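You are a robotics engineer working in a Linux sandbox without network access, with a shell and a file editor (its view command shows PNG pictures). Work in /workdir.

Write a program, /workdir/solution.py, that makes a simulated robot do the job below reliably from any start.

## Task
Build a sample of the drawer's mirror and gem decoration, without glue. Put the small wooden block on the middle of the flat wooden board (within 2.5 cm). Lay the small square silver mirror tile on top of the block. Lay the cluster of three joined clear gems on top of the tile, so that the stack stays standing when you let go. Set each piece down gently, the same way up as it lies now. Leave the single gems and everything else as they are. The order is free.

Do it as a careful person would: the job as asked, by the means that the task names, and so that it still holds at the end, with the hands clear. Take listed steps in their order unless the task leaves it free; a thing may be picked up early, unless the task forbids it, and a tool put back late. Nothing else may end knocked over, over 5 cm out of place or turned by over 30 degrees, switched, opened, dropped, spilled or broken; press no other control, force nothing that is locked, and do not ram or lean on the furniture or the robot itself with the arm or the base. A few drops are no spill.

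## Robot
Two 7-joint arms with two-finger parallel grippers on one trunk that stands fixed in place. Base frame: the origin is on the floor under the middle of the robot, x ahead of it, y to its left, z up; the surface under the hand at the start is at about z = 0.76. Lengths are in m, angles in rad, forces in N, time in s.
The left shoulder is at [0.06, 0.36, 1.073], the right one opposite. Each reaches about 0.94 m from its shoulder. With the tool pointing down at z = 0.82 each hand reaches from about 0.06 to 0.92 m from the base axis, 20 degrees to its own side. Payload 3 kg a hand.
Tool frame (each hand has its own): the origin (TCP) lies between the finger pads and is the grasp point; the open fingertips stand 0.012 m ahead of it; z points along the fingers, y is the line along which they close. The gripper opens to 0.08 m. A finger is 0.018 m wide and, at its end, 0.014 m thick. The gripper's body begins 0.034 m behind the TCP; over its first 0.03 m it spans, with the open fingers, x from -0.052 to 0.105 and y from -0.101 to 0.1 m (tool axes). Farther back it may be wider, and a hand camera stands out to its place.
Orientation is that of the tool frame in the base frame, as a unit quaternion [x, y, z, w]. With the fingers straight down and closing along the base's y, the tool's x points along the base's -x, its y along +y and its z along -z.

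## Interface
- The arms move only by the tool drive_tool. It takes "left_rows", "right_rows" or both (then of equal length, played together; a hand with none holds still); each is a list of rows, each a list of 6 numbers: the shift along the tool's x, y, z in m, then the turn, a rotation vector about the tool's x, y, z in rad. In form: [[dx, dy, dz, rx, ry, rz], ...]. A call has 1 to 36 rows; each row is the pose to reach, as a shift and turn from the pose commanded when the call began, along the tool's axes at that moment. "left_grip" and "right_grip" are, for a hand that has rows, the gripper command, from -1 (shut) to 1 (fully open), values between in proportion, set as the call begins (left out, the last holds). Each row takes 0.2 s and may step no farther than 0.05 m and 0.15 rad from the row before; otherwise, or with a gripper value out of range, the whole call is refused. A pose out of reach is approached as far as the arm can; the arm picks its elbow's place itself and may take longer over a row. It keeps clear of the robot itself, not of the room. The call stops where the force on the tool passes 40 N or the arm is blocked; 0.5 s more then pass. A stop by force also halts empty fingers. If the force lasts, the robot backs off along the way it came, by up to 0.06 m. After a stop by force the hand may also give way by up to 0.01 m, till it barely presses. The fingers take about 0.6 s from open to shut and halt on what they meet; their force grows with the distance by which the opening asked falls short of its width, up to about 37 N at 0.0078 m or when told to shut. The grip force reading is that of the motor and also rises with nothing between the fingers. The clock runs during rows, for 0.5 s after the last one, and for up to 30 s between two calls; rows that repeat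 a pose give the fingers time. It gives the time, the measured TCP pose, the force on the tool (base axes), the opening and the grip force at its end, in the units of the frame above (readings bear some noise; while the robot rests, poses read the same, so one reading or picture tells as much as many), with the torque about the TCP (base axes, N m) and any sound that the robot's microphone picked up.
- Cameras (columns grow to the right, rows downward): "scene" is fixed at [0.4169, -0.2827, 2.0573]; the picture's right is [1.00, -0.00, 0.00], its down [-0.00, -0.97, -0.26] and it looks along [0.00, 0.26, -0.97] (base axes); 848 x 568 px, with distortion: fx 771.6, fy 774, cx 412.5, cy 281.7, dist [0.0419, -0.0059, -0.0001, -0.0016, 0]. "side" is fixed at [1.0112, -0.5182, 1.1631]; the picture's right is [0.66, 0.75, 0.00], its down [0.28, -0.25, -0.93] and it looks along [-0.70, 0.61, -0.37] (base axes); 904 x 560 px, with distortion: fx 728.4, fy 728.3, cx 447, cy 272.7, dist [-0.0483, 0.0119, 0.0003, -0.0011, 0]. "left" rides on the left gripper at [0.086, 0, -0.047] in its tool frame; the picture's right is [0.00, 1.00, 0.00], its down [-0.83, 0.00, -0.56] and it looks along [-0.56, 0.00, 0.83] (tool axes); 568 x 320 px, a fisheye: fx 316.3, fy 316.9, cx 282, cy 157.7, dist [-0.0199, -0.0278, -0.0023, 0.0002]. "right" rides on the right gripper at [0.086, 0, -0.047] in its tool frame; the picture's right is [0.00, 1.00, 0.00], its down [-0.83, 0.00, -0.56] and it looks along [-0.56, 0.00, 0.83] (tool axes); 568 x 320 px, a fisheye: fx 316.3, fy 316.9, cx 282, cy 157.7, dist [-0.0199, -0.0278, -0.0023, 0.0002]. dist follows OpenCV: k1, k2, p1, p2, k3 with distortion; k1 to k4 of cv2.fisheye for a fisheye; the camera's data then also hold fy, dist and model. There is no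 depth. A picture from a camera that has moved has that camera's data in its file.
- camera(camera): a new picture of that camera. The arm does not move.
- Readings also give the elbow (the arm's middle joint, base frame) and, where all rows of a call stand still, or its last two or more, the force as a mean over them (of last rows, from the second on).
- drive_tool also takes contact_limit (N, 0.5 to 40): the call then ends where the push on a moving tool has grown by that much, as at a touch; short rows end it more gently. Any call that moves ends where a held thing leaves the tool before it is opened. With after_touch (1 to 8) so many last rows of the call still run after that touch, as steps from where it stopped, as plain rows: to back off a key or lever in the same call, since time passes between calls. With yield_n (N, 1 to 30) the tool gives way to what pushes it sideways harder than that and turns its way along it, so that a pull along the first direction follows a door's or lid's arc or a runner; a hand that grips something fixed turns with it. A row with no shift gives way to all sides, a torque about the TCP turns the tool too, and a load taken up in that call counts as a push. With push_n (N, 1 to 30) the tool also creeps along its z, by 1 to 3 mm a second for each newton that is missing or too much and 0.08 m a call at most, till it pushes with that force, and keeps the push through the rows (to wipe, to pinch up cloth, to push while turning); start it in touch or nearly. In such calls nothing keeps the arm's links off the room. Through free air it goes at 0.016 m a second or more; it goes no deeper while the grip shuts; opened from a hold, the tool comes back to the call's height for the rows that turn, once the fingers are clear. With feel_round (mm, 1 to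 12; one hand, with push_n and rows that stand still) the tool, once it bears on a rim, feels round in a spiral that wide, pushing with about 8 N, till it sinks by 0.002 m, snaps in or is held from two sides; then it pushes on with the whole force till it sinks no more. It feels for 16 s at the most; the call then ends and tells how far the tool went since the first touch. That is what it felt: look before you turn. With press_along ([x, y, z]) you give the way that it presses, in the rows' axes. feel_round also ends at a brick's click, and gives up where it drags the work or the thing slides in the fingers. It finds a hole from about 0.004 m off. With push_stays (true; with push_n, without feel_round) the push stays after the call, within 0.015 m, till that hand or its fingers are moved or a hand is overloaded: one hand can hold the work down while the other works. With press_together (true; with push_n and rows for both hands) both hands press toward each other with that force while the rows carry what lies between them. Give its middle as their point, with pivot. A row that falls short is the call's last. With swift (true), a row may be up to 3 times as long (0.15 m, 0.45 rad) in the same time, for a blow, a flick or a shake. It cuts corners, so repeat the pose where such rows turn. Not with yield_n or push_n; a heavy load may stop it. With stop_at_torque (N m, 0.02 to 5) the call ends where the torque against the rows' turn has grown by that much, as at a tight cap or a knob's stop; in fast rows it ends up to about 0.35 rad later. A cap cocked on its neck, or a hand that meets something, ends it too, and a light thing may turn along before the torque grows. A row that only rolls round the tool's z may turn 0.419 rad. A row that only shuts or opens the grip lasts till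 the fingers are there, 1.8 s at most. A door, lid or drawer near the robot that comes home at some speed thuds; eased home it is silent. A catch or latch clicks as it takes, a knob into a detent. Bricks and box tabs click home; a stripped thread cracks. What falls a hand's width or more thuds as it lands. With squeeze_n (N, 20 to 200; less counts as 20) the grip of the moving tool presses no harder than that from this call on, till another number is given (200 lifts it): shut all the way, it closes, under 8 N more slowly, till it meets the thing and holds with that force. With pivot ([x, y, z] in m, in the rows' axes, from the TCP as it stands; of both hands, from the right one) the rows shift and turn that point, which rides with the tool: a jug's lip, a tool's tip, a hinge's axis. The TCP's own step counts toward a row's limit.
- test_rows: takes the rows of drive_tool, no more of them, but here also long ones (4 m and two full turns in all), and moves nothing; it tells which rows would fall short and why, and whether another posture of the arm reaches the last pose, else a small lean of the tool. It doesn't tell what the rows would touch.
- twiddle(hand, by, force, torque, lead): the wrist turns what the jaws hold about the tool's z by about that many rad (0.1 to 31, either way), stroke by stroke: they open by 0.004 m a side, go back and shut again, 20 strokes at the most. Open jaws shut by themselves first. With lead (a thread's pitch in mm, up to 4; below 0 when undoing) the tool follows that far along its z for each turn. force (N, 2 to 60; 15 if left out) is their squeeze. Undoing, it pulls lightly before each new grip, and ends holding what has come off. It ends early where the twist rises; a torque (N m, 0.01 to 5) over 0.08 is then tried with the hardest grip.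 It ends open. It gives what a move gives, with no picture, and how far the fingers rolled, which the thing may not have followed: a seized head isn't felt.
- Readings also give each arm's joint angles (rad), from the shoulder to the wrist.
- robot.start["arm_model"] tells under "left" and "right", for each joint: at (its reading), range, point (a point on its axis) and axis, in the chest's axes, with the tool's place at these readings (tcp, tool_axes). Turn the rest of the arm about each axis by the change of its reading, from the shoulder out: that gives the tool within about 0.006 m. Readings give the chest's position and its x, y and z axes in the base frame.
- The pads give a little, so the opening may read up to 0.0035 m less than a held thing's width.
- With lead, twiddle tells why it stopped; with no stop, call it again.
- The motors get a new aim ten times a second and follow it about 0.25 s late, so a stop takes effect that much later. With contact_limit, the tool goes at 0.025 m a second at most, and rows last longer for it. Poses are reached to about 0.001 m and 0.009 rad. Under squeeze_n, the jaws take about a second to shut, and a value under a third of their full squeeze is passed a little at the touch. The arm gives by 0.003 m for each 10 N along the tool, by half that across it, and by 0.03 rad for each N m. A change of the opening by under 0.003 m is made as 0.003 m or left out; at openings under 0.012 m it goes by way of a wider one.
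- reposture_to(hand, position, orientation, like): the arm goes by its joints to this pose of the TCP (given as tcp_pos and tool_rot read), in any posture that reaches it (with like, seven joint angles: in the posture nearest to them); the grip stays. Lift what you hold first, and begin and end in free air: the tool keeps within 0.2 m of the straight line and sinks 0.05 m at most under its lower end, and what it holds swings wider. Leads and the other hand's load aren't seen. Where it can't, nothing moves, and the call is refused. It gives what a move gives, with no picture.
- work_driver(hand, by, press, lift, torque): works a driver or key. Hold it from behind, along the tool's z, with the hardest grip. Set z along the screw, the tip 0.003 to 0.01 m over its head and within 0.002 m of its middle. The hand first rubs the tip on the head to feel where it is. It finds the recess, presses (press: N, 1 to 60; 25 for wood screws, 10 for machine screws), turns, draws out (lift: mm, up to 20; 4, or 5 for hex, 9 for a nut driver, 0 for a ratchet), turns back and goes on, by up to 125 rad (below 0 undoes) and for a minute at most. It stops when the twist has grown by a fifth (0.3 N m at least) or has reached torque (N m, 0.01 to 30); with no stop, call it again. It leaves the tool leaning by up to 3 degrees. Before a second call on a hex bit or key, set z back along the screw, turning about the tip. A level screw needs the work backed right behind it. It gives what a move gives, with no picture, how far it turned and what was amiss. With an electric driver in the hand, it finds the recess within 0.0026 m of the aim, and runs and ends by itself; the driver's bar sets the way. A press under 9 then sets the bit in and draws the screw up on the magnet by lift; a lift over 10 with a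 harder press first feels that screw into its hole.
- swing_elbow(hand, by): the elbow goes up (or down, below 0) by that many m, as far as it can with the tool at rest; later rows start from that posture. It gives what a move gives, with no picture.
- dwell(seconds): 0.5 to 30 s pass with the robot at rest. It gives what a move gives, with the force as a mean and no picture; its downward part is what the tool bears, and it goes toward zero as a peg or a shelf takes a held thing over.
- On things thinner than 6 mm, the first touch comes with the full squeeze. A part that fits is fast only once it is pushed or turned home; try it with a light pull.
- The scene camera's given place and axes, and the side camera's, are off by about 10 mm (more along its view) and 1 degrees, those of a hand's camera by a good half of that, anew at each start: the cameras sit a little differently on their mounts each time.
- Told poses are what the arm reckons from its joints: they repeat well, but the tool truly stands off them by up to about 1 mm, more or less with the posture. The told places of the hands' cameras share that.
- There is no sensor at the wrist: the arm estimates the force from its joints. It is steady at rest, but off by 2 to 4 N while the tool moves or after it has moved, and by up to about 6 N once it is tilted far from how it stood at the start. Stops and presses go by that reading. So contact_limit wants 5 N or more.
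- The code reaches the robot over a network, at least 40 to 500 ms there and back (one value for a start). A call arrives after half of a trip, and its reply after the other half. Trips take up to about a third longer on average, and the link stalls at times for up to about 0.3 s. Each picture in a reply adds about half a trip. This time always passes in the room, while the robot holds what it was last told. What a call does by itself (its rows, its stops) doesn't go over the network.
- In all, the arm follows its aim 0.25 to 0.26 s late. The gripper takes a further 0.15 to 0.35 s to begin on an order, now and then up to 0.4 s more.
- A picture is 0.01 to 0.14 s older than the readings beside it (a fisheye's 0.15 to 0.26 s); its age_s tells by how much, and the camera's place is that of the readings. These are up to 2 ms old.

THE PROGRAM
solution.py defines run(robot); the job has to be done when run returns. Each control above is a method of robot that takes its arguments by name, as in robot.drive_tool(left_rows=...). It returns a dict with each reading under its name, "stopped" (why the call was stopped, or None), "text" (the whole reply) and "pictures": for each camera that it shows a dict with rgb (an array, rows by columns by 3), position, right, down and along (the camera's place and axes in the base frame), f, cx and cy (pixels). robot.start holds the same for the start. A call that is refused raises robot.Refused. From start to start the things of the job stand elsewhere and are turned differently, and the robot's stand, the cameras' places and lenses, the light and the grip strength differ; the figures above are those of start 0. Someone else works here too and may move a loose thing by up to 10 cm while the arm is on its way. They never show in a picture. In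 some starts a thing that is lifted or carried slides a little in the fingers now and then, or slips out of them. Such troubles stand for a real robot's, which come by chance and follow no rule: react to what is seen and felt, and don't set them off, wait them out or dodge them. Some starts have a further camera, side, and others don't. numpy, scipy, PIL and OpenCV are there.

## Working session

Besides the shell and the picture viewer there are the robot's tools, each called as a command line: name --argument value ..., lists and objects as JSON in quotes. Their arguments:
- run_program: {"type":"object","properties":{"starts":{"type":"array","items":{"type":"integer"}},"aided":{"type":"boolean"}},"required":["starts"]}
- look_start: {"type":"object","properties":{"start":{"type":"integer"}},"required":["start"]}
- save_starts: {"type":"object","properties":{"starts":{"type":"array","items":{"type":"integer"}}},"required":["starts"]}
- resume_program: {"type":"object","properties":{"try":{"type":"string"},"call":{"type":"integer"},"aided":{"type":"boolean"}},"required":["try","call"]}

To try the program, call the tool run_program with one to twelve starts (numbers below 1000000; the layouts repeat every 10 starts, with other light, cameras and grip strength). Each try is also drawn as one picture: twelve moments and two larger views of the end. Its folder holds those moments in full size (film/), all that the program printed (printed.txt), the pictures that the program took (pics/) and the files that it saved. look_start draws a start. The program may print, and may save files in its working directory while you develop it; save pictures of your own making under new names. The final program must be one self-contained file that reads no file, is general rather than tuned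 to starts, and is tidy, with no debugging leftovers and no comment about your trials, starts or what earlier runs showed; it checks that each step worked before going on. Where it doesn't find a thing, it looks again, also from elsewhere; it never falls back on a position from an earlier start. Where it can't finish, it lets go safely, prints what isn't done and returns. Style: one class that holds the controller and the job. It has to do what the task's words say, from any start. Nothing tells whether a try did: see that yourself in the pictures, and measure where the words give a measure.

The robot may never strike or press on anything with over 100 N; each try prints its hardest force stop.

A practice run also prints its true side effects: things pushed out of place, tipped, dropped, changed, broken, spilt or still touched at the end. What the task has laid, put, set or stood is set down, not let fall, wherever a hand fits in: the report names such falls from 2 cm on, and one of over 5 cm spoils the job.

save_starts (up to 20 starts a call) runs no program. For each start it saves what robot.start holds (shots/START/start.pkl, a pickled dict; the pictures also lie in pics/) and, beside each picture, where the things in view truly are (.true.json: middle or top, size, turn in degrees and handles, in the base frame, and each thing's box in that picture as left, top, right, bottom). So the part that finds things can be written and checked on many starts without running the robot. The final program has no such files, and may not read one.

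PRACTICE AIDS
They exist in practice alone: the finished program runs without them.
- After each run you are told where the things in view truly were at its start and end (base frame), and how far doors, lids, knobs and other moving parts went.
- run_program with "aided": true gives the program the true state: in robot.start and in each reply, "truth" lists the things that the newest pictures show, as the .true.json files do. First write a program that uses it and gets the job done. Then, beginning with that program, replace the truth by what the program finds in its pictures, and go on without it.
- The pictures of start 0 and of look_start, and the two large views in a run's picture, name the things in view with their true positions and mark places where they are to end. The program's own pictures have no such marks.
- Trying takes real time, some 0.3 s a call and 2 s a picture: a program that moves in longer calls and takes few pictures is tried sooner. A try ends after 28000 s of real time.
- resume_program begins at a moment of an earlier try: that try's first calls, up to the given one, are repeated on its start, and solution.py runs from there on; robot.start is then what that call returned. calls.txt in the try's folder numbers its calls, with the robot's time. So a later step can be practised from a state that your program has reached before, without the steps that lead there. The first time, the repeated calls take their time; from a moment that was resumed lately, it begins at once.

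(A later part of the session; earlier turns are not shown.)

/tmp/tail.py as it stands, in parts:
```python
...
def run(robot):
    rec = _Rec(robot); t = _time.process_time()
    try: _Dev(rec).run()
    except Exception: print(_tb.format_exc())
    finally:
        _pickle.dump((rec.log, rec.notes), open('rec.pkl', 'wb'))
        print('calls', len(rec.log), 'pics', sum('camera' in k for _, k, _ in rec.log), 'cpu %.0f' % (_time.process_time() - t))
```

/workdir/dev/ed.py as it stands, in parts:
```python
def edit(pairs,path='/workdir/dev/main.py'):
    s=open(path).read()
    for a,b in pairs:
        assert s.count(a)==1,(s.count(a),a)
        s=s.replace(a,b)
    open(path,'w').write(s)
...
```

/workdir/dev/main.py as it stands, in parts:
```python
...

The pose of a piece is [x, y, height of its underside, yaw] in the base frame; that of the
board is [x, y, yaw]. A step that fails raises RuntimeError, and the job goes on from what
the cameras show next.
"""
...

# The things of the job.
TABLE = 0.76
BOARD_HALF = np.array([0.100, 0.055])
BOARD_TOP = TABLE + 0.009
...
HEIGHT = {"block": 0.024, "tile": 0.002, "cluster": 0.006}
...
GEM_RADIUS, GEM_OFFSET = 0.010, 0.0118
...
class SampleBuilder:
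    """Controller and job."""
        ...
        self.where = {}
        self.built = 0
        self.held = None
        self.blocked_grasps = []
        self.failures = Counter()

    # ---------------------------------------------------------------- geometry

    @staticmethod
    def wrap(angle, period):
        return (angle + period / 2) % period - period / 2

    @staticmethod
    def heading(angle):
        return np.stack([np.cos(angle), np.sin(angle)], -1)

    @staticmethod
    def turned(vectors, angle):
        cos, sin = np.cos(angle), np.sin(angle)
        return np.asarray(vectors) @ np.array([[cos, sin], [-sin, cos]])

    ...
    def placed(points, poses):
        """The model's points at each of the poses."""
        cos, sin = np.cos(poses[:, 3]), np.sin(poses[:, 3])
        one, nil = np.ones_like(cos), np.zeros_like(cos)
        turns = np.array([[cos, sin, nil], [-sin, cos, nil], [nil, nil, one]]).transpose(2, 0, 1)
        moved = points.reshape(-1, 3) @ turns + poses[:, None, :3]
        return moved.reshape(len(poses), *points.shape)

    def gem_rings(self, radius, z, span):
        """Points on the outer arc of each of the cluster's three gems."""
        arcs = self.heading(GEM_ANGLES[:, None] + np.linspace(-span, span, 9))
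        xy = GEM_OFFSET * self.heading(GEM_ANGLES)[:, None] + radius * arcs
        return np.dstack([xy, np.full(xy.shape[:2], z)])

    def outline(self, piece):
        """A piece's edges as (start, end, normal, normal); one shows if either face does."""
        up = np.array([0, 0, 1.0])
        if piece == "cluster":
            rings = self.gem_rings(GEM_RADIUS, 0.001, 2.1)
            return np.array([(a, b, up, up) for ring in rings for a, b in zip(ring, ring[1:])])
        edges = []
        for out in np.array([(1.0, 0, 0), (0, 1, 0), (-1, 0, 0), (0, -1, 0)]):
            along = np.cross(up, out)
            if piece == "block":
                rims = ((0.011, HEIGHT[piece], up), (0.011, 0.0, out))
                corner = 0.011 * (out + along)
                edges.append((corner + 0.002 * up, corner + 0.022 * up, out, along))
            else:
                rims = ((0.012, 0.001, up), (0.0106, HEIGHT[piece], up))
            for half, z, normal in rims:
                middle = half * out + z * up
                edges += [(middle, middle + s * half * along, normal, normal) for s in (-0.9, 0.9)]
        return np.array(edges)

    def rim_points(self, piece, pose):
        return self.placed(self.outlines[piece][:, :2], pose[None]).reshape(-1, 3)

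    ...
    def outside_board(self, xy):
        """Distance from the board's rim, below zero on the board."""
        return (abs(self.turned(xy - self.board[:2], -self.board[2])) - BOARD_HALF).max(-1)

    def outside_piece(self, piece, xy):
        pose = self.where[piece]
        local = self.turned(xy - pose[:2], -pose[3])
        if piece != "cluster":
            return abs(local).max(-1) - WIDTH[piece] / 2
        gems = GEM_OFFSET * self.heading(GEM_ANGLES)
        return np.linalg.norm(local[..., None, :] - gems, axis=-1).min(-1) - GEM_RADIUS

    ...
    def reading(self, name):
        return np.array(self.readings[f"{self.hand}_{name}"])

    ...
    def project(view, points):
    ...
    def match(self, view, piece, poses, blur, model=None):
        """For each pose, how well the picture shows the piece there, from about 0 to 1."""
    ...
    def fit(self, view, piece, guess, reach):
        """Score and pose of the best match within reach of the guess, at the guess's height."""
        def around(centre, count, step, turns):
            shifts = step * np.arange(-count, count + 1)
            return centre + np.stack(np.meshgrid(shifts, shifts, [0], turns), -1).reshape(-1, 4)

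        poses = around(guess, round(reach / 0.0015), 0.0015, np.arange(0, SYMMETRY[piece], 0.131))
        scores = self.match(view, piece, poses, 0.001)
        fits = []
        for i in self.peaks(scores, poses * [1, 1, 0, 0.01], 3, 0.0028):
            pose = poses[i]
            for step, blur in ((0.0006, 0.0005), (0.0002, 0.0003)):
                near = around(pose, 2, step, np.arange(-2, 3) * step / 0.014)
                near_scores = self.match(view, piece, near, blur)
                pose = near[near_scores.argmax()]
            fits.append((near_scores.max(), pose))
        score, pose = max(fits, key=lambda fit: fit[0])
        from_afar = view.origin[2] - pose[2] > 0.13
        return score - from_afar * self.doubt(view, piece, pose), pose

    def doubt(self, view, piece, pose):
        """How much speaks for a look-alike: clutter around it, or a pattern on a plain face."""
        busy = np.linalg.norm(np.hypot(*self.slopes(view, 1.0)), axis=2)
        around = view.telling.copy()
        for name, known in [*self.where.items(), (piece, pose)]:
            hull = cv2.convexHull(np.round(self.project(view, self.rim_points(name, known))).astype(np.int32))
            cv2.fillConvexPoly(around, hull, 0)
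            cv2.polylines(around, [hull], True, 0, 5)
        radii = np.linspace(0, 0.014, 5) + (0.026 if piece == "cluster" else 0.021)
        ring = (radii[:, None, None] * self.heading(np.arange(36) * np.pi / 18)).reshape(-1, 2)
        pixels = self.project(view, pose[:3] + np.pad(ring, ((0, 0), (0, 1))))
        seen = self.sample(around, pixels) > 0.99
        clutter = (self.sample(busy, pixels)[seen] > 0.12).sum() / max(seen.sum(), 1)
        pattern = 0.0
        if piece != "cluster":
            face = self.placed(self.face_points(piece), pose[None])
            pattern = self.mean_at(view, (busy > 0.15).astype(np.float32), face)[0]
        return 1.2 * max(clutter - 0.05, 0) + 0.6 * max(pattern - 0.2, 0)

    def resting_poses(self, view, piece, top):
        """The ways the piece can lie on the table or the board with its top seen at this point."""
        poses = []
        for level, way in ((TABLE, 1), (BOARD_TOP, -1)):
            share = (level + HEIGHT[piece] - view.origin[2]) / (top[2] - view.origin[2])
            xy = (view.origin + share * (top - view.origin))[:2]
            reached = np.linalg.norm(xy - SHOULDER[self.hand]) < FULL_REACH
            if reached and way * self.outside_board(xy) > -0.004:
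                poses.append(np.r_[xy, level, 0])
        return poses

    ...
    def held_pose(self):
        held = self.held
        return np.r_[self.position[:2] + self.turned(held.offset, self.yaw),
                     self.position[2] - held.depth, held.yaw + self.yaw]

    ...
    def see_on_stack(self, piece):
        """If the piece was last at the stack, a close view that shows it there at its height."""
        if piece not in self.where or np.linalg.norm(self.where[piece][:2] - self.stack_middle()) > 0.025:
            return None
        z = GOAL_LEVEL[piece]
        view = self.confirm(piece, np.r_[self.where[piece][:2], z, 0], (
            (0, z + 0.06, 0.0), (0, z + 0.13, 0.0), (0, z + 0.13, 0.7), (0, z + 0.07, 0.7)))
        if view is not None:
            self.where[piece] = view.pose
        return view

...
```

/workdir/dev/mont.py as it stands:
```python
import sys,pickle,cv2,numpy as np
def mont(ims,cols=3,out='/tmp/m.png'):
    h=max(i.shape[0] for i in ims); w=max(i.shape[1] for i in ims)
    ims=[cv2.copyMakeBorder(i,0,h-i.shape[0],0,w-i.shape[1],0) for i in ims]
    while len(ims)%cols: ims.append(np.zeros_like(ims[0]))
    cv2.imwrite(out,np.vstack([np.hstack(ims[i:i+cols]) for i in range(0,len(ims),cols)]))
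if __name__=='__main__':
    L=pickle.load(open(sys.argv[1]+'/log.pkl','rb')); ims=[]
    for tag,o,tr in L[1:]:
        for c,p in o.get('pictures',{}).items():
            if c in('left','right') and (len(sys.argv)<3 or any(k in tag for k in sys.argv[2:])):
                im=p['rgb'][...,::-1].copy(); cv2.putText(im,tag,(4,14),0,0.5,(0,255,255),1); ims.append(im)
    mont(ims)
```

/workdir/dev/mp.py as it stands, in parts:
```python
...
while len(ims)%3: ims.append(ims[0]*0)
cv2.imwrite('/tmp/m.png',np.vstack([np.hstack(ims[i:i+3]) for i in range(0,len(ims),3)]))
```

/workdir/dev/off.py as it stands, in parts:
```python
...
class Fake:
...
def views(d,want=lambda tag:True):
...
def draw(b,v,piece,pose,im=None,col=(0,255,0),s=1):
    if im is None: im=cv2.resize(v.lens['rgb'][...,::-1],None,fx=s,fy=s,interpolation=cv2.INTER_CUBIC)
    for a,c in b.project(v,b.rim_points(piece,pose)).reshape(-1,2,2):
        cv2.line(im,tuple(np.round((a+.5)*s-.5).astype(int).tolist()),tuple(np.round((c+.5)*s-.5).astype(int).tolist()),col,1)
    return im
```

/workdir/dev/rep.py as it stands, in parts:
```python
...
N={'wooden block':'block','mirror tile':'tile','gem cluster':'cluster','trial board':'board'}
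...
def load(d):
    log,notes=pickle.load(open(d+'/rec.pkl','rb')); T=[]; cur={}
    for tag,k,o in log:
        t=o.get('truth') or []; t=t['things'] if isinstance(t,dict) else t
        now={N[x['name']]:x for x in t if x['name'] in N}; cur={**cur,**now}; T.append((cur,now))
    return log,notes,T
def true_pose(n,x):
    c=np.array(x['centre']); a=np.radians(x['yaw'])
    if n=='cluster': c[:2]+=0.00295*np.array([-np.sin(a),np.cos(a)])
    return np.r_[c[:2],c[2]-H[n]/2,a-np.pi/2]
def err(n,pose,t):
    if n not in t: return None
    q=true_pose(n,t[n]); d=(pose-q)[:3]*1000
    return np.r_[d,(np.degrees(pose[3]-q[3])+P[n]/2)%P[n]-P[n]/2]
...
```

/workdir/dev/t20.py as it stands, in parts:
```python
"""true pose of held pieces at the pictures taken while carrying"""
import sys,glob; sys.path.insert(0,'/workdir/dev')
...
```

```bash
cd /workdir/dev; python rep.py ../runs/019_start45 -a -t 478 492 | cut -c1-250; python - <<'E'
import sys,glob; sys.path.insert(0,'/workdir/dev')
from rep import *
log,notes,T=load('/workdir/runs/019_start47')
for i,(tag,k,o) in enumerate(log):
    if o.get('stopped') and 'passed' in o['stopped']: print(i,tag,o['stopped'][:200])
E
python rep.py ../runs/019_start47 -a -t 319 329 | cut -c1-250
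```

```text
478 find/close_in/confirm f:c 0.78(-1.4 0.1 0 -1°)
479 find/close_in/confirm/travel/move r t812.1 [0.5278, 0.008, 0.9693] w0.0801 g0.1 F-1.2
480 find/close_in/confirm/travel/move r t815.4 [0.5276, 0.008, 0.9095] w0.0801 g0.1 F0.0
481 find/close_in/confirm f:c 0.77(-0.8 0.3 0 0°)
482 pick/travel/move r t817.2 [0.5277, 0.0049, 0.9092] w0.0801 g0.0 F-0.3
483 pick/travel/move r t822.0 [0.528, 0.0046, 0.8124] w0.0801 g0.0 F0.5
484 pick f:c 0.70(0.5 0.5 0 0°)
485 pick/set_opening r t824.6 [0.5281, 0.0045, 0.8121] w0.0498 g0.1 F-0.8
486 pick/move r t825.8 [0.5333, 0.0057, 0.8123] w0.0468 g0.0 F-1.0
487 pick/feel_down r t828.5 [0.5332, 0.0065, 0.7838] w0.0468 g0.0 F0.3
488 pick/feel_down r t831.5 [0.533, 0.0064, 0.7808] w0.0468 g0.0 F1.5 STOP the force on the tool changed by |board ([0.529, -0.055, 0.764], -86.0, 0)
489 pick/set_opening r t832.8 [0.5329, 0.0064, 0.7809] w0.0409 g0.0 F0.6 STOP the force on the tool passed its
490 pick/set_opening r t834.1 [0.5329, 0.0064, 0.7809] w0.0409 g0.0 F0.4
491 pick/set_opening r t835.6 [0.533, 0.0064, 0.781] w0.0358 g17.7 F0.3 |cluster ([0.525, 0.011, 0.773], -118.0, 2)
492 pick/set_opening r t837.0 [0.533, 0.0064, 0.781] w0.0358 g17.3 F0.4 |cluster ([0.526, 0.011, 0.773], -118.0, 2)
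144 lay/pick/feel_down stopped in row 9 (right hand): the force on the tool passed its limit at 40 N (the readings are from after the stop); the commanded pose is now the measured one
319 find/close_in/confirm/travel/move r t484.2 [0.6148, -0.0646, 0.9088] w0.08 g0.0 F0.3
320 find/close_in/confirm f:t 0.92(0.2 -1.1 0 1°)
321 pick/travel/move r t485.6 [0.6154, -0.0641, 0.9091] w0.08 g0.1 F0.9
322 pick/travel/move r t490.4 [0.6157, -0.0637, 0.8102] w0.08 g0.1 F0.7
323 pick f:t 0.68(3.0 -1.5 0 -15°)
324 pick/set_opening r t492.8 [0.6156, -0.0636, 0.8101] w0.0339 g0.0 F1.0
325 pick/move r t494.2 [0.618, -0.0648, 0.8103] w0.0339 g0.1 F0.1
326 pick/feel_down r t496.6 [0.6179, -0.065, 0.7837] w0.0339 g0.1 F1.3
327 pick/feel_down r t499.4 [0.6177, -0.065, 0.7808] w0.0339 g0.2 F1.6 STOP the force on the tool changed by
328 pick/set_opening r t500.8 [0.6176, -0.065, 0.7808] w0.0237 g17.6 F0.9 |block ([0.579, -0.064, 0.781], 0.0, 0) |board ([0.579, -0.064, 0.764], -132.0, 0) |tile ([0.615, -0.063, 0.772], -112.0, 178)
329 pick/set_opening r t502.0 [0.6177, -0.065, 0.7808] w0.0237 g17.4 F0.9
```

```bash
cd /workdir/dev; cat > t21.py <<'E'
"""in-hand measures against the truth"""
import sys,glob; sys.path.insert(0,'/workdir/dev')
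from off import *
import pickle
S=[]
for d in sorted(glob.glob('/workdir/runs/019*')):
    log,notes,T=load(d); N={n[0]:n[2:] for n in notes if n[1]=='hold'}
    for i,tag,b,v,t,now in views(d,lambda tag:tag.endswith('lay/look') or tag.endswith('carry_to_stack/look')):
        if i not in N: continue
        kind,piece,hyaw,pose,board,where=N[i]
        if piece not in now: continue
        q=true_pose(piece,now[piece])
        S.append((d[-2:],i,kind,piece,v,pose,q,now[piece]['tilt'],b.reading('width')))
pickle.dump(S,open('/tmp/hold.pkl','wb')); print(len(S))
ims=[]
for s in S:
    if s[2]=='B': print(s[0],s[1],s[3],np.round((s[6]-s[5])[:3]*1e3,1),'yaw %.0f'%((np.degrees(s[6][3]-s[5][3])+15)%30-15),'t',s[7],s[8])
E
python t21.py
```

```text
127
40 101 tile [ 6.1 -0.8  0.9] yaw 0 t 0 0.0238
40 184 tile [-0.6 -0.9 -0.2] yaw 0 t 0 0.0238
40 229 tile [-1.1  0.4  1. ] yaw 0 t 1 0.0238
40 274 tile [5.  0.3 0.4] yaw 0 t 1 0.0238
40 392 cluster [5.3 0.7 0.6] yaw 6 t 3 0.035
40 435 cluster [ 3.3 -0.5  1.4] yaw 2 t 1 0.0356
40 478 cluster [-5.1 -0.2 -0.6] yaw -5 t 1 0.0356
40 551 cluster [-4.4 -0.5  0.2] yaw -5 t 1 0.0356
41 194 tile [-2.6 -0.6  0.9] yaw 0 t 2 0.0235
41 333 cluster [-5.7 -0.3  0.8] yaw 0 t 1 0.0362
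41 374 cluster [ 4.2 -0.8  0. ] yaw -1 t 0 0.036
41 419 cluster [ 4.2 -1.1  1.2] yaw -3 t 1 0.0358
41 494 cluster [-3.6  0.5  1.1] yaw -4 t 2 0.0358
43 116 tile [ 5.  -0.1 -1. ] yaw 1 t 1 0.0238
43 160 tile [-3.9 -0.5 -0.3] yaw 0 t 1 0.0235
43 204 tile [-4.  -0.3 -0.7] yaw 0 t 0 0.0235
43 248 tile [-2.3 -0.3 -0.1] yaw 0 t 0 0.0235
43 365 cluster [ 5.5 -0.2 -1.2] yaw -3 t 0 0.0354
43 409 cluster [3.9 0.1 0. ] yaw 0 t 0 0.036
43 452 cluster [ 4.2  0.2 -0.2] yaw -2 t 0 0.036
43 496 cluster [-1.5 -1.   0.3] yaw 1 t 1 0.036
45 181 tile [5.9 0.3 0.2] yaw 0 t 0 0.0235
45 226 tile [-5.7  0.9  0.3] yaw 0 t 0 0.0235
45 270 tile [-2.7  0.   0.8] yaw 0 t 0 0.0235
45 349 cluster [-0.6  0.2 -0.4] yaw 3 t 1 0.0361
45 454 cluster [5.1 0.6 0.9] yaw 2 t 1 0.0361
45 500 cluster [-4.1  0.8  0.8] yaw -3 t 3 0.0358
47 154 tile [-5.1  0.   1.4] yaw 0 t 1 0.0237
47 199 tile [1.7 0.1 0.6] yaw 0 t 0 0.0237
47 244 tile [ 2.7 -0.2  0.4] yaw 0 t 2 0.0237
47 374 cluster [-0.5  0.5  0.2] yaw 1 t 0 0.0358
47 419 cluster [-2.6  0.6  0.5] yaw 0 t 1 0.0362
47 464 cluster [6.1 0.1 1.3] yaw -4 t 2 0.0355
47 509 cluster [1.9 0.2 1. ] yaw -2 t 1 0.036
48 102 tile [-5.2 -0.1 -0.2] yaw 0 t 0 0.0236
48 147 tile [ 1.3  0.7 -0.8] yaw 0 t 0 0.0236
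48 192 tile [-7.9  0.3  0. ] yaw 0 t 0 0.0236
48 237 tile [-9.5  0.   0.5] yaw -1 t 2 0.0236
48 317 cluster [ 3.   0.3 -0.7] yaw 1 t 0 0.0363
48 363 cluster [1.6 0.7 0.8] yaw -1 t 1 0.0362
48 438 cluster [-0.2 -0.2 -0.6] yaw 2 t 0 0.0366
48 483 cluster [4.  0.3 0.5] yaw 3 t 1 0.0359
```

```bash
cd /workdir/dev; python rep.py ../runs/019_start47 -a -t 140 147 | cut -c1-250; python - <<'E'
import sys; sys.path.insert(0,'/workdir/dev')
from off import *
log,notes,T=load('/workdir/runs/019_start47')
print(log[144][2]['text'][:300].replace('\n',' | ')); print([l for l in log[144][2]['text'].split('\n') if 'right_' in l and 'joint' not in l or 'sound' in l])
ims=[]
for i in (261,266,267,270,313,317,320,323,342,344):
    while 'camera' not in log[i][1]: i+=1
    im=list(log[i][2]['pictures'].values())[0]['rgb'][60:320,134:434,::-1].copy(); cv2.putText(im,str(i),(5,20),0,.7,(0,0,255),2); ims.append(im)
cv2.imwrite('/tmp/m.png',np.vstack([np.hstack(ims[:5]),np.hstack(ims[5:])]))
E
```

```text
140 pick f:t 0.74(-0.0 -0.5 0 0°)
141 pick/set_opening r t233.8 [0.4462, -0.3898, 0.7994] w0.0338 g0.0 F-0.4
142 pick/move r t234.8 [0.4511, -0.3854, 0.7992] w0.0338 g0.1 F-1.4
143 pick/feel_down r t237.2 [0.4511, -0.3857, 0.7755] w0.0338 g0.1 F0.0
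144 pick/feel_down r t239.5 [0.4511, -0.3857, 0.7721] w0.0338 g0.3 F0.7 STOP the force on the tool passed its
145 pick/set_opening r t241.1 [0.4512, -0.3858, 0.7721] w0.0237 g18.1 F0.2 |tile ([0.447, -0.389, 0.762], -56.0, 1)
146 pick/set_opening r t242.3 [0.4512, -0.3857, 0.7721] w0.0237 g17.2 F0.1
147 move_piece/move r t243.1 [0.451, -0.3858, 0.7879] w0.0237 g18.1 F-1.6 |tile ([0.447, -0.389, 0.778], -56.0, 1)
time_s: 239.5 | left_tcp_pos: [0.3006, 0.5501, 1.0502] | left_tool_rot: [-0.002, 1.0, 0.003, 0.002] | left_ft_force: [-0.9, -0.7, -1.6] | left_torque: [-0.06, -0.07, -0.12] | left_width: 0.08 | left_gripper_force: 0.1 | left_joint angles: [-0.096, -0.89, -0.538, 2.794, -0.447, 1.194, -0.279] | left_elbow: [-0.1441,
['right_tcp_pos: [0.4511, -0.3857, 0.7721]', 'right_tool_rot: [-0.288, 0.958, -0.001, -0.003]', 'right_ft_force: [-2.6, 0.5, 0.7]', 'right_torque: [0.14, -0.17, -0.02]', 'right_width: 0.0338', 'right_gripper_force: 0.3', 'right_elbow: [0.2343, -0.359, 1.3499]']
```

View /tmp/m.png

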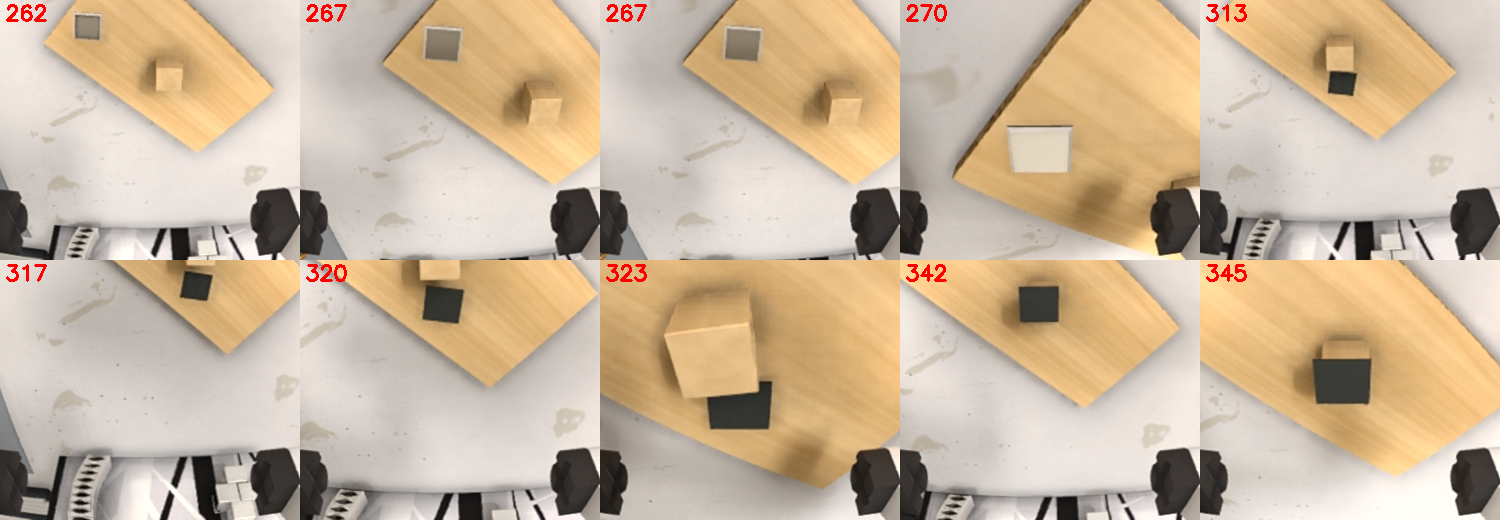

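```bash
cd /workdir/dev; cat > t22.py <<'E'
import sys; sys.path.insert(0,'/workdir/dev')
from off import *
S=pickle.load(open('/tmp/hold.pkl','rb'))
r=Fake(); r.start={}; b=M.SampleBuilder(r)
slides=np.arange(-0.012,0.0121,0.0004); G=[]
def curve(s,mask):
    _,_,kind,piece,v,pose,q,tilt,w=s; keep=v.telling
    if not mask: v.telling=v.free
    E=b.outlines[piece]; run=b.turned(E[:,1,:2]-E[:,0,:2],pose[3])
    c=b.match(v,piece,pose+slides[:,None]*[1,0,0,0],0.0005,E[abs(run[:,1])>0.005] if piece=='tile' else None); v.telling=keep
    return c
for i in range(len(S)-2):
    if [s[2] for s in S[i:i+3]]==['A','H','B']:
        tr=[(s[6]-s[5])[0] for s in S[i:i+3]]
        C=[curve(s,False) for s in S[i:i+3]]; old=curve(S[i],True)
        f=lambda c:slides[(c-5*abs(slides)).argmax()]
        e=[f(old)-tr[0]]+[f(c)-t for c,t in zip(C,tr)]+[f(np.minimum(C[0],C[1]))-tr[1],f(np.minimum(C[0],C[2]))-tr[2],f((C[0]+C[1])/2)-tr[1]]
        G.append((S[i][3],np.array(e)*1e3,np.array(tr)*1e3,[c.max() for c in C],S[i][:2]))
for p in('tile','cluster'):
    print(p,'old A H B minAH minAB sumAH')
    for g in G:
        if g[0]==p: print(g[4],np.round(g[1],1),'true',np.round(g[2],1),np.round(g[3],2))
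E
python t22.py
```

```text
tile old A H B minAH minAB sumAH
('40', 97) [ 0.2  0.2 -0.4  0.3 -0.4  0.3  0. ] true [6.6 6.8 6.1] [0.83 0.66 0.72]
('40', 180) [-0.4 -0.4 -1.3 -0.6 -1.3 -0.6 -1.3] true [-1.6 -0.7 -0.6] [0.84 0.71 0.81]
('40', 225) [-0.2 -0.6  0.1  0.3  0.1  0.3 -0.3] true [-0.6 -0.9 -1.1] [0.88 0.74 0.82]
('40', 270) [-0.7 -0.7 -0.7 -0.2 -0.7 -0.2 -0.7] true [5.5 5.5 5. ] [0.85 0.71 0.76]
('41', 190) [0.9 2.5 3.4 3.4 3.4 3.4 3. ] true [-2.5 -2.6 -2.6] [0.9  0.71 0.84]
('43', 112) [ 0.1  0.9  1.1 -1.4  1.1  0.2  0.7] true [5.1 5.7 5. ] [0.86 0.67 0.72]
('43', 156) [1.7 1.3 0.9 0.7 0.9 0.7 1.3] true [-4.5 -4.5 -3.9] [0.96 0.75 0.87]
('43', 200) [ 1.5  1.1  1.1 -0.   1.1  0.4  1.1] true [-3.9 -3.9 -4. ] [0.95 0.74 0.85]
('43', 244) [0.8 0.4 0.5 1.1 0.5 1.1 0.5] true [-2.  -2.1 -2.3] [0.87 0.66 0.79]
('45', 177) [-2.1  0.3  1.   0.1  1.   0.1  0.2] true [6.5 6.6 5.9] [0.82 0.59 0.67]
('45', 222) [0.6 1.  0.6 0.9 0.6 0.9 0.2] true [-5.8 -4.6 -5.7] [0.84 0.67 0.66]
('45', 266) [2.4 1.6 1.5 1.5 1.5 1.5 1.1] true [-3.2 -2.7 -2.7] [0.83 0.66 0.68]
('47', 150) [1.5 1.5 1.4 1.5 1.4 1.1 1.4] true [-5.5 -5.4 -5.1] [0.96 0.82 0.93]
('47', 195) [1.4 1.4 1.3 1.9 1.3 1.9 1.3] true [1.8 1.9 1.7] [0.8  0.65 0.7 ]
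('47', 240) [-2.4 -0.   1.5  1.7  1.5  1.3  0.7] true [2.8 2.9 2.7] [0.83 0.63 0.68]
('48', 98) [2.5 2.5 2.7 2.8 2.7 2.8 2.7] true [-5.7 -5.5 -5.2] [0.97 0.77 0.8 ]
('48', 143) [ 3.   3.  -0.4  1.5  1.6  1.9  2. ] true [1.  1.2 1.3] [0.85 0.74 0.81]
('48', 188) [2.1 2.1 1.9 2.7 1.9 2.3 1.9] true [-7.7 -7.1 -7.9] [0.85 0.8  0.91]
('48', 233) [3.4 3.8 3.1 3.1 3.1 3.9 3.5] true [-9.4 -9.1 -9.5] [0.83 0.73 0.89]
cluster old A H B minAH minAB sumAH
('40', 388) [-11.1 -11.1   2.5   1.1  -1.1  -0.5   1.7] true [5.1 5.9 5.3] [0.39 0.53 0.51]
('40', 431) [-11.  -11.    2.1   0.3   0.1  -0.1   0.9] true [3.  3.1 3.3] [0.4  0.54 0.44]
('40', 474) [-2.2 -2.2 -0.4 -1.7 -2.  -1.7 -0.8] true [-4.6 -4.8 -5.1] [0.46 0.59 0.58]
('40', 547) [-3.  -1.4  1.  -0.  -1.8 -1.2  0.6] true [-4.2 -3.8 -4.4] [0.41 0.61 0.53]
('41', 329) [1.3 1.3 1.3 0.9 0.9 0.9 1.3] true [-6.1 -5.7 -5.7] [0.47 0.55 0.51]
('41', 370) [-4.9 -4.5  0.7  1.8 -2.5  0.6  0.3] true [4.5 4.5 4.2] [0.45 0.6  0.48]
('41', 415) [-3.7 -3.7  0.8  3.8 -2.  -1.   0.8] true [3.7 4.  4.2] [0.43 0.55 0.46]
('41', 490) [3.9 3.9 3.8 3.6 3.4 3.6 3.8] true [-3.9 -3.4 -3.6] [0.43 0.6  0.52]
('43', 361) [-3.2 -2.4 -0.2 -0.3 -3.  -1.9 -0.2] true [4.8 5.4 5.5] [0.44 0.52 0.49]
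('43', 405) [-0.  -0.   0.8  0.1  0.4 -0.7  0.4] true [3.2 2.8 3.9] [0.47 0.57 0.52]
('43', 448) [-2.2 -1.4 -1.7  0.6 -1.3  0.6  0.3] true [4.6 4.5 4.2] [0.47 0.51 0.47]
('43', 492) [0.4 0.4 1.3 0.7 0.9 0.7 1.3] true [-1.6 -2.1 -1.5] [0.52 0.55 0.47]
('45', 345) [-0.9 -0.1  0.4 -1.  -0.  -0.6 -0. ] true [-1.1 -1.2 -0.6] [0.45 0.57 0.53]
('45', 450) [-4.6  1.8  2.5  1.3  2.5  2.1  2.5] true [5.4 4.7 5.1] [0.44 0.56 0.51]
('45', 496) [2.7 1.5 2.2 1.7 2.2 1.7 2.2] true [-3.9 -4.6 -4.1] [0.42 0.52 0.49]
('47', 370) [-0.6  1.4  0.3 -0.3  0.7  0.5  0.7] true [-1.4 -0.7 -0.5] [0.45 0.57 0.59]
('47', 415) [-0.5 -0.5  1.7  1.4  0.1  0.2  0.1] true [-1.9 -2.5 -2.6] [0.5  0.57 0.56]
('47', 460) [ 3.5 -0.5  1.3 -0.9 -0.7 -0.9  2.9] true [5.7 5.9 6.1] [0.43 0.55 0.51]
('47', 505) [-3.6 -3.6  1.8  1.3  0.2 -2.3  0.2] true [2.8 3.  1.9] [0.44 0.57 0.54]
('48', 313) [-9.1 -0.7 -0.9 -0.6 -0.1  0.2 -0.9] true [3.9 3.3 3. ] [0.5  0.58 0.54]
('48', 359) [-1.6 -1.6  4.   2.8 -1.2  3.2  3.2] true [2.  1.6 1.6] [0.41 0.57 0.55]
('48', 434) [3.1 2.7 2.4 1.  2.4 1.8 2.4] true [-1.1 -0.8 -0.2] [0.48 0.59 0.55]
('48', 479) [-9.8  1.8  0.8  1.2  1.2  1.2  1.2] true [3.4 4.  4. ] [0.42 0.56 0.51]
```

```bash
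cd /workdir/dev; cp main.py v3.py; cat ed.py; python - <<'E'
from ed import *
edit([
('''The pose of a piece is [x, y, height of its underside, yaw] in the base frame; that of the
board is [x, y, yaw]. A step that fails raises RuntimeError, and the job goes on from what
the cameras show next.''',
'''The pose of a piece is the middle of its underside, its yaw, and its lean about x and y, all in
the base frame; that of the board is [x, y, yaw]. A step that fails raises RuntimeError, and
the job goes on from what the cameras show next.'''),
('''        cos, sin = np.cos(poses[:, 3]), np.sin(poses[:, 3])
        one, nil = np.ones_like(cos), np.zeros_like(cos)
        turns = np.array([[cos, sin, nil], [-sin, cos, nil], [nil, nil, one]]).transpose(2, 0, 1)
        moved = points.reshape(-1, 3) @ turns + poses[:, None, :3]
''','''        turns = (Rotation.from_rotvec(poses[:, 4:] @ np.eye(2, 3))
                 * Rotation.from_rotvec(poses[:, 3:4] * UP))
        moved = points.reshape(-1, 3) @ turns.inv().as_matrix() + poses[:, None, :3]
'''),
('''# The things of the job.
''','''UP = np.array([0.0, 0.0, 1.0])

# The things of the job.
'''),
('''        up = np.array([0, 0, 1.0])
        if piece == "cluster":
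            rings = self.gem_rings(GEM_RADIUS, 0.001, 2.1)
            return np.array([(a, b, up, up) for''','''        if piece == "cluster":
            rings = self.gem_rings(GEM_RADIUS, 0.001, 2.1)
            return np.array([(a, b, UP, UP) for'''),
('np.cross(up, out)','np.cross(UP, out)'),
('((0.011, HEIGHT[piece], up), (0.011, 0.0, out))','((0.011, HEIGHT[piece], UP), (0.011, 0.0, out))'),
('corner + 0.002 * up, corner + 0.022 * up','corner + 0.002 * UP, corner + 0.022 * UP'),
('((0.012, 0.001, up), (0.0106, HEIGHT[piece], up))','((0.012, 0.001, UP), (0.0106, HEIGHT[piece], UP))'),
('half * out + z * up','half * out + z * UP'),
('''    def outside_piece(self''','''    def seated(self, piece, poses):
        """The poses with the height and lean that table, board or the board's rim give them."""
        local = self.turned(poses[:, :2] - self.board[:2], -self.board[2])
        beyond = self.turned(local - np.clip(local, -BOARD_HALF, BOARD_HALF), self.board[2])
        gap = np.linalg.norm(beyond, axis=1)
        out = beyond / np.maximum(gap, 1e-9)[:, None]
        rim = self.placed(self.outlines[piece][:, 1], poses * [0, 0, 0, 1, 0, 0])
        extent = (rim[..., :2] * out[:, None]).sum(-1)
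        foot, head = extent.max(1), -extent.min(1)
        lean = np.arctan2(BOARD_TOP - TABLE, gap + 0.85 * foot)
        lean *= gap < head * np.cos(lean)
        z = np.where(gap > 0, TABLE + foot * np.sin(lean), BOARD_TOP)
        return np.c_[poses[:, :2], z, poses[:, 3], lean[:, None] * self.turned(out, np.pi / 2)]

    @staticmethod
    def ground(pose):
        """The height of what the piece's lowest part rests on."""
        return TABLE if pose[4:].any() else pose[2]

    def outside_piece(self'''),
('''        """Score and pose of the best match within reach of the guess, at the guess's height."""
        def around(centre, count, step, turns):
            shifts = step * np.arange(-count, count + 1)
            return centre + np.stack(np.meshgrid(shifts, shifts, [0], turns), -1).reshape(-1, 4)

''','''        """Score and pose of the best match within reach of the guess."""
        def around(centre, count, step, turns):
            shifts = step * np.arange(-count, count + 1)
            grid = centre + np.stack(np.meshgrid(shifts, shifts, 0, turns, 0, 0), -1).reshape(-1, 6)
            return self.seated(piece, grid) if loose else grid

        loose = guess[2] <= BOARD_TOP
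        if loose and piece != "block" and self.built:
            for mask in (view.free, view.telling):
                self.blank(mask, view, "block", self.where["block"])
'''),
('poses * [1, 1, 0, 0.01], 3','poses * [1, 1, 0, 0.01, 0, 0], 3'),
('''            hull = cv2.convexHull(np.round(self.project(view, self.rim_points(name, known))).astype(np.int32))
            cv2.fillConvexPoly(around, hull, 0)
            cv2.polylines(around, [hull], True, 0, 5)
''','''            self.blank(around, view, name, known)
'''),
('''    @staticmethod
    def remount(''','''    def blank(self, mask, view, piece, pose):
        """Take a piece's silhouette out of a mask."""
        pixels = self.project(view, self.rim_points(piece, pose))
        hull = cv2.convexHull(np.round(pixels).astype(np.int32))
        cv2.fillConvexPoly(mask, hull, 0)
        cv2.polylines(mask, [hull], True, 0, 5)

    @staticmethod
    def remount('''),
('poses.append(np.r_[xy, level, 0])','poses.append(np.r_[xy, level, 0, 0, 0])'),
('held.yaw + self.yaw]','held.yaw + self.yaw, 0, 0]'),
('np.r_[self.where[piece][:2], z, 0], (','np.r_[self.where[piece][:2], z, 0, 0, 0], ('),
])
E
sed -i 's/return np.r_\[c\[:2\],c\[2\]-H\[n\]\/2,a-np.pi\/2\]/return np.r_[c[:2],c[2]-H[n]\/2,a-np.pi\/2,0,0]/; s/d=(pose-q)\[:3\]\*1000/d=(pose[:3]-q[:3])*1000/' rep.py
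cat > t23.py <<'E'
"""fits of pieces at the rim: old flat model against the seated one"""
import sys; sys.path.insert(0,'/workdir/dev')
from off import *
ims=[]
for d in sorted(glob.glob('/workdir/runs/012*')):
    log,notes,T=load(d); N={}
    for n in notes:
        if n[1]=='fit' and n[2] in('confirm','pick'): N[n[0]]=n
    last=None
    for i,tag,b,v,t,now in views(d,lambda tag:'close_in' in tag or tag.endswith('pick/look')):
        if i not in N: continue
        piece=N[i][3]; x=t[piece]; q=true_pose(piece,x); old=N[i][5]
        if np.linalg.norm(old[:2]-q[:2])>0.015 or abs(b.outside_board(q[:2]))>0.02 or x['tilt']>80: continue
        key=(piece,tuple(x['centre']))
        cnt=cnt+1 if key==last else 0
        if key!=last: print('\n',d[-6:],i,piece,'tilt',x['tilt'],'gap %.0f'%(1e3*b.outside_board(q[:2])),end=': ')
        last=key
        if cnt>5: continue
        s,p=b.fit(v,piece,np.r_[old[:3],0,0,0],0.009); e=err(piece,p,t); e0=err(piece,old,t)
        print('%.2f(%.0f)>%.2f(%.0f %.0f t%.0f)'%(N[i][4],np.hypot(*e0[:2]),s,np.hypot(*e[:2]),e[2],np.degrees(np.hypot(*p[4:]))),end=' ')
        if x['tilt']>5 and (cnt in(0,3) or 'pick' in tag):
            im=draw(b,v,piece,p,s=2); c=(b.project(v,p[None,:3])[0]*2).astype(int); im=np.pad(im,((120,120),(120,120),(0,0)))[c[1]:c[1]+240,c[0]:c[0]+240]; ims.append(im)
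while len(ims)%7: ims.append(ims[0]*0)
cv2.imwrite('/tmp/m.png',np.vstack([np.hstack(ims[i:i+7]) for i in range(0,len(ims),7)]))
E
python t23.py
```

```text
def edit(pairs,path='/workdir/dev/main.py'):
    s=open(path).read()
    for a,b in pairs:
        assert s.count(a)==1,(s.count(a),a)
        s=s.replace(a,b)
    open(path,'w').write(s)
def method(name,new,path='/workdir/dev/main.py'):
    """replace a whole method (decorators stay)"""
    import re
    s=open(path).read()
    m=re.search(r'^    def %s\(.*?(?=^\n    (?:def|@|# ---)|^\n\ndef )'%name,s,re.S|re.M); assert m,name
    open(path,'w').write(s[:m.start()]+new.strip('\n')+'\n'+s[m.end():])

 start2 136 tile tilt 0 gap 16: 0.78(1)>0.83(0 0 t0) 0.73(1)>0.76(1 0 t0) 0.74(2)>0.75(2 0 t0) 0.67(3)>0.67(3 0 t0) 
 start2 170 tile tilt 24 gap 10: 0.46(1)>0.49(0 -0 t24) 0.53(3)>0.48(2 1 t24) 0.54(2)>0.51(1 -0 t23) 0.61(3)>0.71(1 0 t24) 
 start2 232 tile tilt 0 gap -3: 0.62(2)>0.63(1 0 t0) 0.69(2)>0.68(2 0 t0) 0.60(5)>0.63(1 0 t0) 0.68(3)>0.61(0 0 t0) 0.63(4)>0.64(1 0 t0) 0.63(2)>0.69(1 0 t0) 
 start2 322 tile tilt 0 gap -4: 0.62(1)>0.63(2 0 t0) 0.67(1)>0.69(1 0 t0) 0.64(1)>0.63(2 0 t0) 0.58(1)>0.57(1 0 t0) 
 start2 391 cluster tilt 0 gap 17: 0.57(1)>0.58(2 0 t0) 0.60(2)>0.60(2 0 t0) 0.59(1)>0.59(1 0 t0) 0.59(2)>0.60(2 0 t0) 
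 start2 479 cluster tilt 18 gap 9: 0.44(4)>0.53(2 2 t19) 0.51(5)>0.58(2 2 t20) 0.47(6)>0.49(1 2 t19) 0.50(5)>0.45(1 2 t19) 0.47(3)>0.45(1 1 t18) 
 start2 542 cluster tilt 17 gap 14: 0.45(6)>0.51(2 2 t18) 0.47(7)>0.51(3 2 t18) 0.49(5)>0.49(1 1 t17) 0.53(5)>0.47(7 3 t22) 0.47(6)>0.54(2 2 t18) 0.48(7)>0.54(2 2 t18) 
 start4 69 block tilt 29 gap 9: 0.54(3)>0.63(7 2 t31) 0.42(5)>0.66(6 2 t29) 0.52(3)>0.62(7 2 t30) 0.57(1)>0.72(7 2 t31) 0.54(2)>0.65(7 2 t31) 0.51(9)>0.71(6 2 t30) 
 start4 163 tile tilt 0 gap 16: 0.76(2)>0.78(2 0 t0) 0.77(3)>0.75(2 0 t0) 0.76(2)>0.75(2 0 t0) 0.48(2)>0.49(2 0 t0) 
 start4 223 tile tilt 20 gap 9: 0.47(5)>0.44(3 -1 t20) 0.51(2)>0.54(1 -0 t21) 0.48(3)>0.51(1 -0 t21) 0.50(5)>0.54(1 -0 t21) 0.57(4)>0.71(4 0 t22) 
 start4 270 tile tilt 23 gap 10: 0.42(2)>0.42(2 -0 t22) 0.37(3)>0.34(2 -0 t21) 0.45(2)>0.48(1 0 t23) 0.50(1)>0.50(0 0 t22) 0.56(2)>0.56(0 0 t23) 0.42(2)>0.63(2 -0 t21) 
 start4 465 tile tilt 21 gap 15: 0.60(3)>0.68(0 -0 t18) 0.57(1)>0.60(0 -0 t18) 0.61(2)>0.65(0 -0 t18) 0.55(9)>0.68(1 -0 t17) 
 start4 561 cluster tilt 16 gap 15: 0.57(2)>0.56(2 2 t17) 0.47(2)>0.47(3 2 t17) 0.46(5)>0.49(4 2 t17) 0.46(3)>0.53(2 2 t16) 0.54(2)>0.54(2 2 t16) 0.51(4)>0.50(4 -4 t0) 
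 start4 625 cluster tilt 20 gap 11: 0.53(0)>0.59(1 0 t19) 0.55(1)>0.56(1 1 t20) 0.56(4)>0.56(1 0 t20) 0.46(2)>0.59(1 0 t19) 
 start4 684 cluster tilt 17 gap 15: 0.54(3)>0.57(1 1 t16) 0.56(1)>0.56(1 1 t17) 0.56(0)>0.58(1 1 t16) 0.47(1)>0.57(1 1 t17) 
 start6 159 tile tilt 23 gap 10: 0.72(2)>0.71(1 0 t22) 0.34(2)>0.39(2 1 t22) 0.53(1)>0.49(1 0 t22) 0.56(3)>0.59(0 0 t22) 0.54(2)>0.54(0 0 t22) 0.71(2)>0.75(1 0 t25) 
 start6 225 tile tilt 25 gap 9: 0.56(3)>0.64(1 0 t26) 0.51(4)>0.55(1 0 t26) 0.57(3)>0.65(1 0 t26) 0.55(1)>0.75(1 0 t26) 
 start6 285 tile tilt 22 gap 11: 0.63(2)>0.63(1 0 t23) 0.61(1)>0.50(1 0 t22) 0.55(2)>0.56(1 0 t23) 0.62(2)>0.74(2 0 t25) 
 start6 382 cluster tilt 19 gap 7: 0.54(5)>0.57(1 1 t20) 0.52(4)>0.55(2 2 t20) 0.50(6)>0.52(1 2 t20) 0.44(10)>0.59(1 1 t20) 
 start6 441 cluster tilt 0 gap 17: 0.57(1)>0.54(0 0 t0) 0.48(0)>0.45(0 0 t0) 0.55(1)>0.53(1 0 t0) 0.51(1)>0.47(1 0 t0) 
 start6 500 cluster tilt 0 gap 18: 0.58(1)>0.58(1 0 t0) 0.49(1)>0.49(1 0 t0) 0.52(1)>0.52(2 0 t0) 0.52(1)>0.49(5 6 t15) 
 start9 53 block tilt 27 gap 10: 0.60(4)>0.68(5 1 t27) 0.50(7)>0.76(5 1 t27) 0.57(5)>0.66(4 1 t26) 0.50(8)>0.62(6 1 t27) 
 start9 138 tile tilt 26 gap 7: 0.60(5)>0.60(3 1 t33) 0.30(4)>0.31(3 1 t31) 0.51(4)>0.54(3 1 t32) 0.71(4)>0.77(3 1 t31) 0.77(4)>0.79(3 1 t32) 0.66(5)>0.74(3 0 t32) 
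 start9 216 tile tilt 20 gap 10: 0.45(5)>0.51(2 0 t22) 0.48(4)>0.49(2 0 t22) 0.47(5)>0.56(2 0 t22) 0.47(5)>0.56(2 0 t21) 0.43(4)>0.62(3 -0 t21) 0.48(4)>0.51(2 0 t22) 
 start9 300 tile tilt 0 gap -1: 0.73(2)>0.71(2 0 t0) 0.74(3)>0.73(3 0 t0) 0.72(1)>0.72(1 0 t0) 0.66(2)>0.66(2 0 t0) 
 start9 369 cluster tilt 18 gap 13: 0.51(1)>0.54(1 1 t18) 0.55(3)>0.57(1 1 t19) 0.54(4)>0.56(2 1 t18) 0.51(4)>0.52(2 1 t17) 
 start9 428 cluster tilt 20 gap 10: 0.52(2)>0.55(1 1 t21) 0.62(4)>0.64(2 1 t22) 0.57(4)>0.58(2 1 t21) 0.44(2)>0.56(1 1 t21) 
 start9 487 cluster tilt 15 gap 20: 0.52(2)>0.56(0 0 t15) 0.57(2)>0.60(2 0 t16) 0.51(3)>0.54(1 0 t15) 0.48(1)>0.61(1 0 t16) 
```

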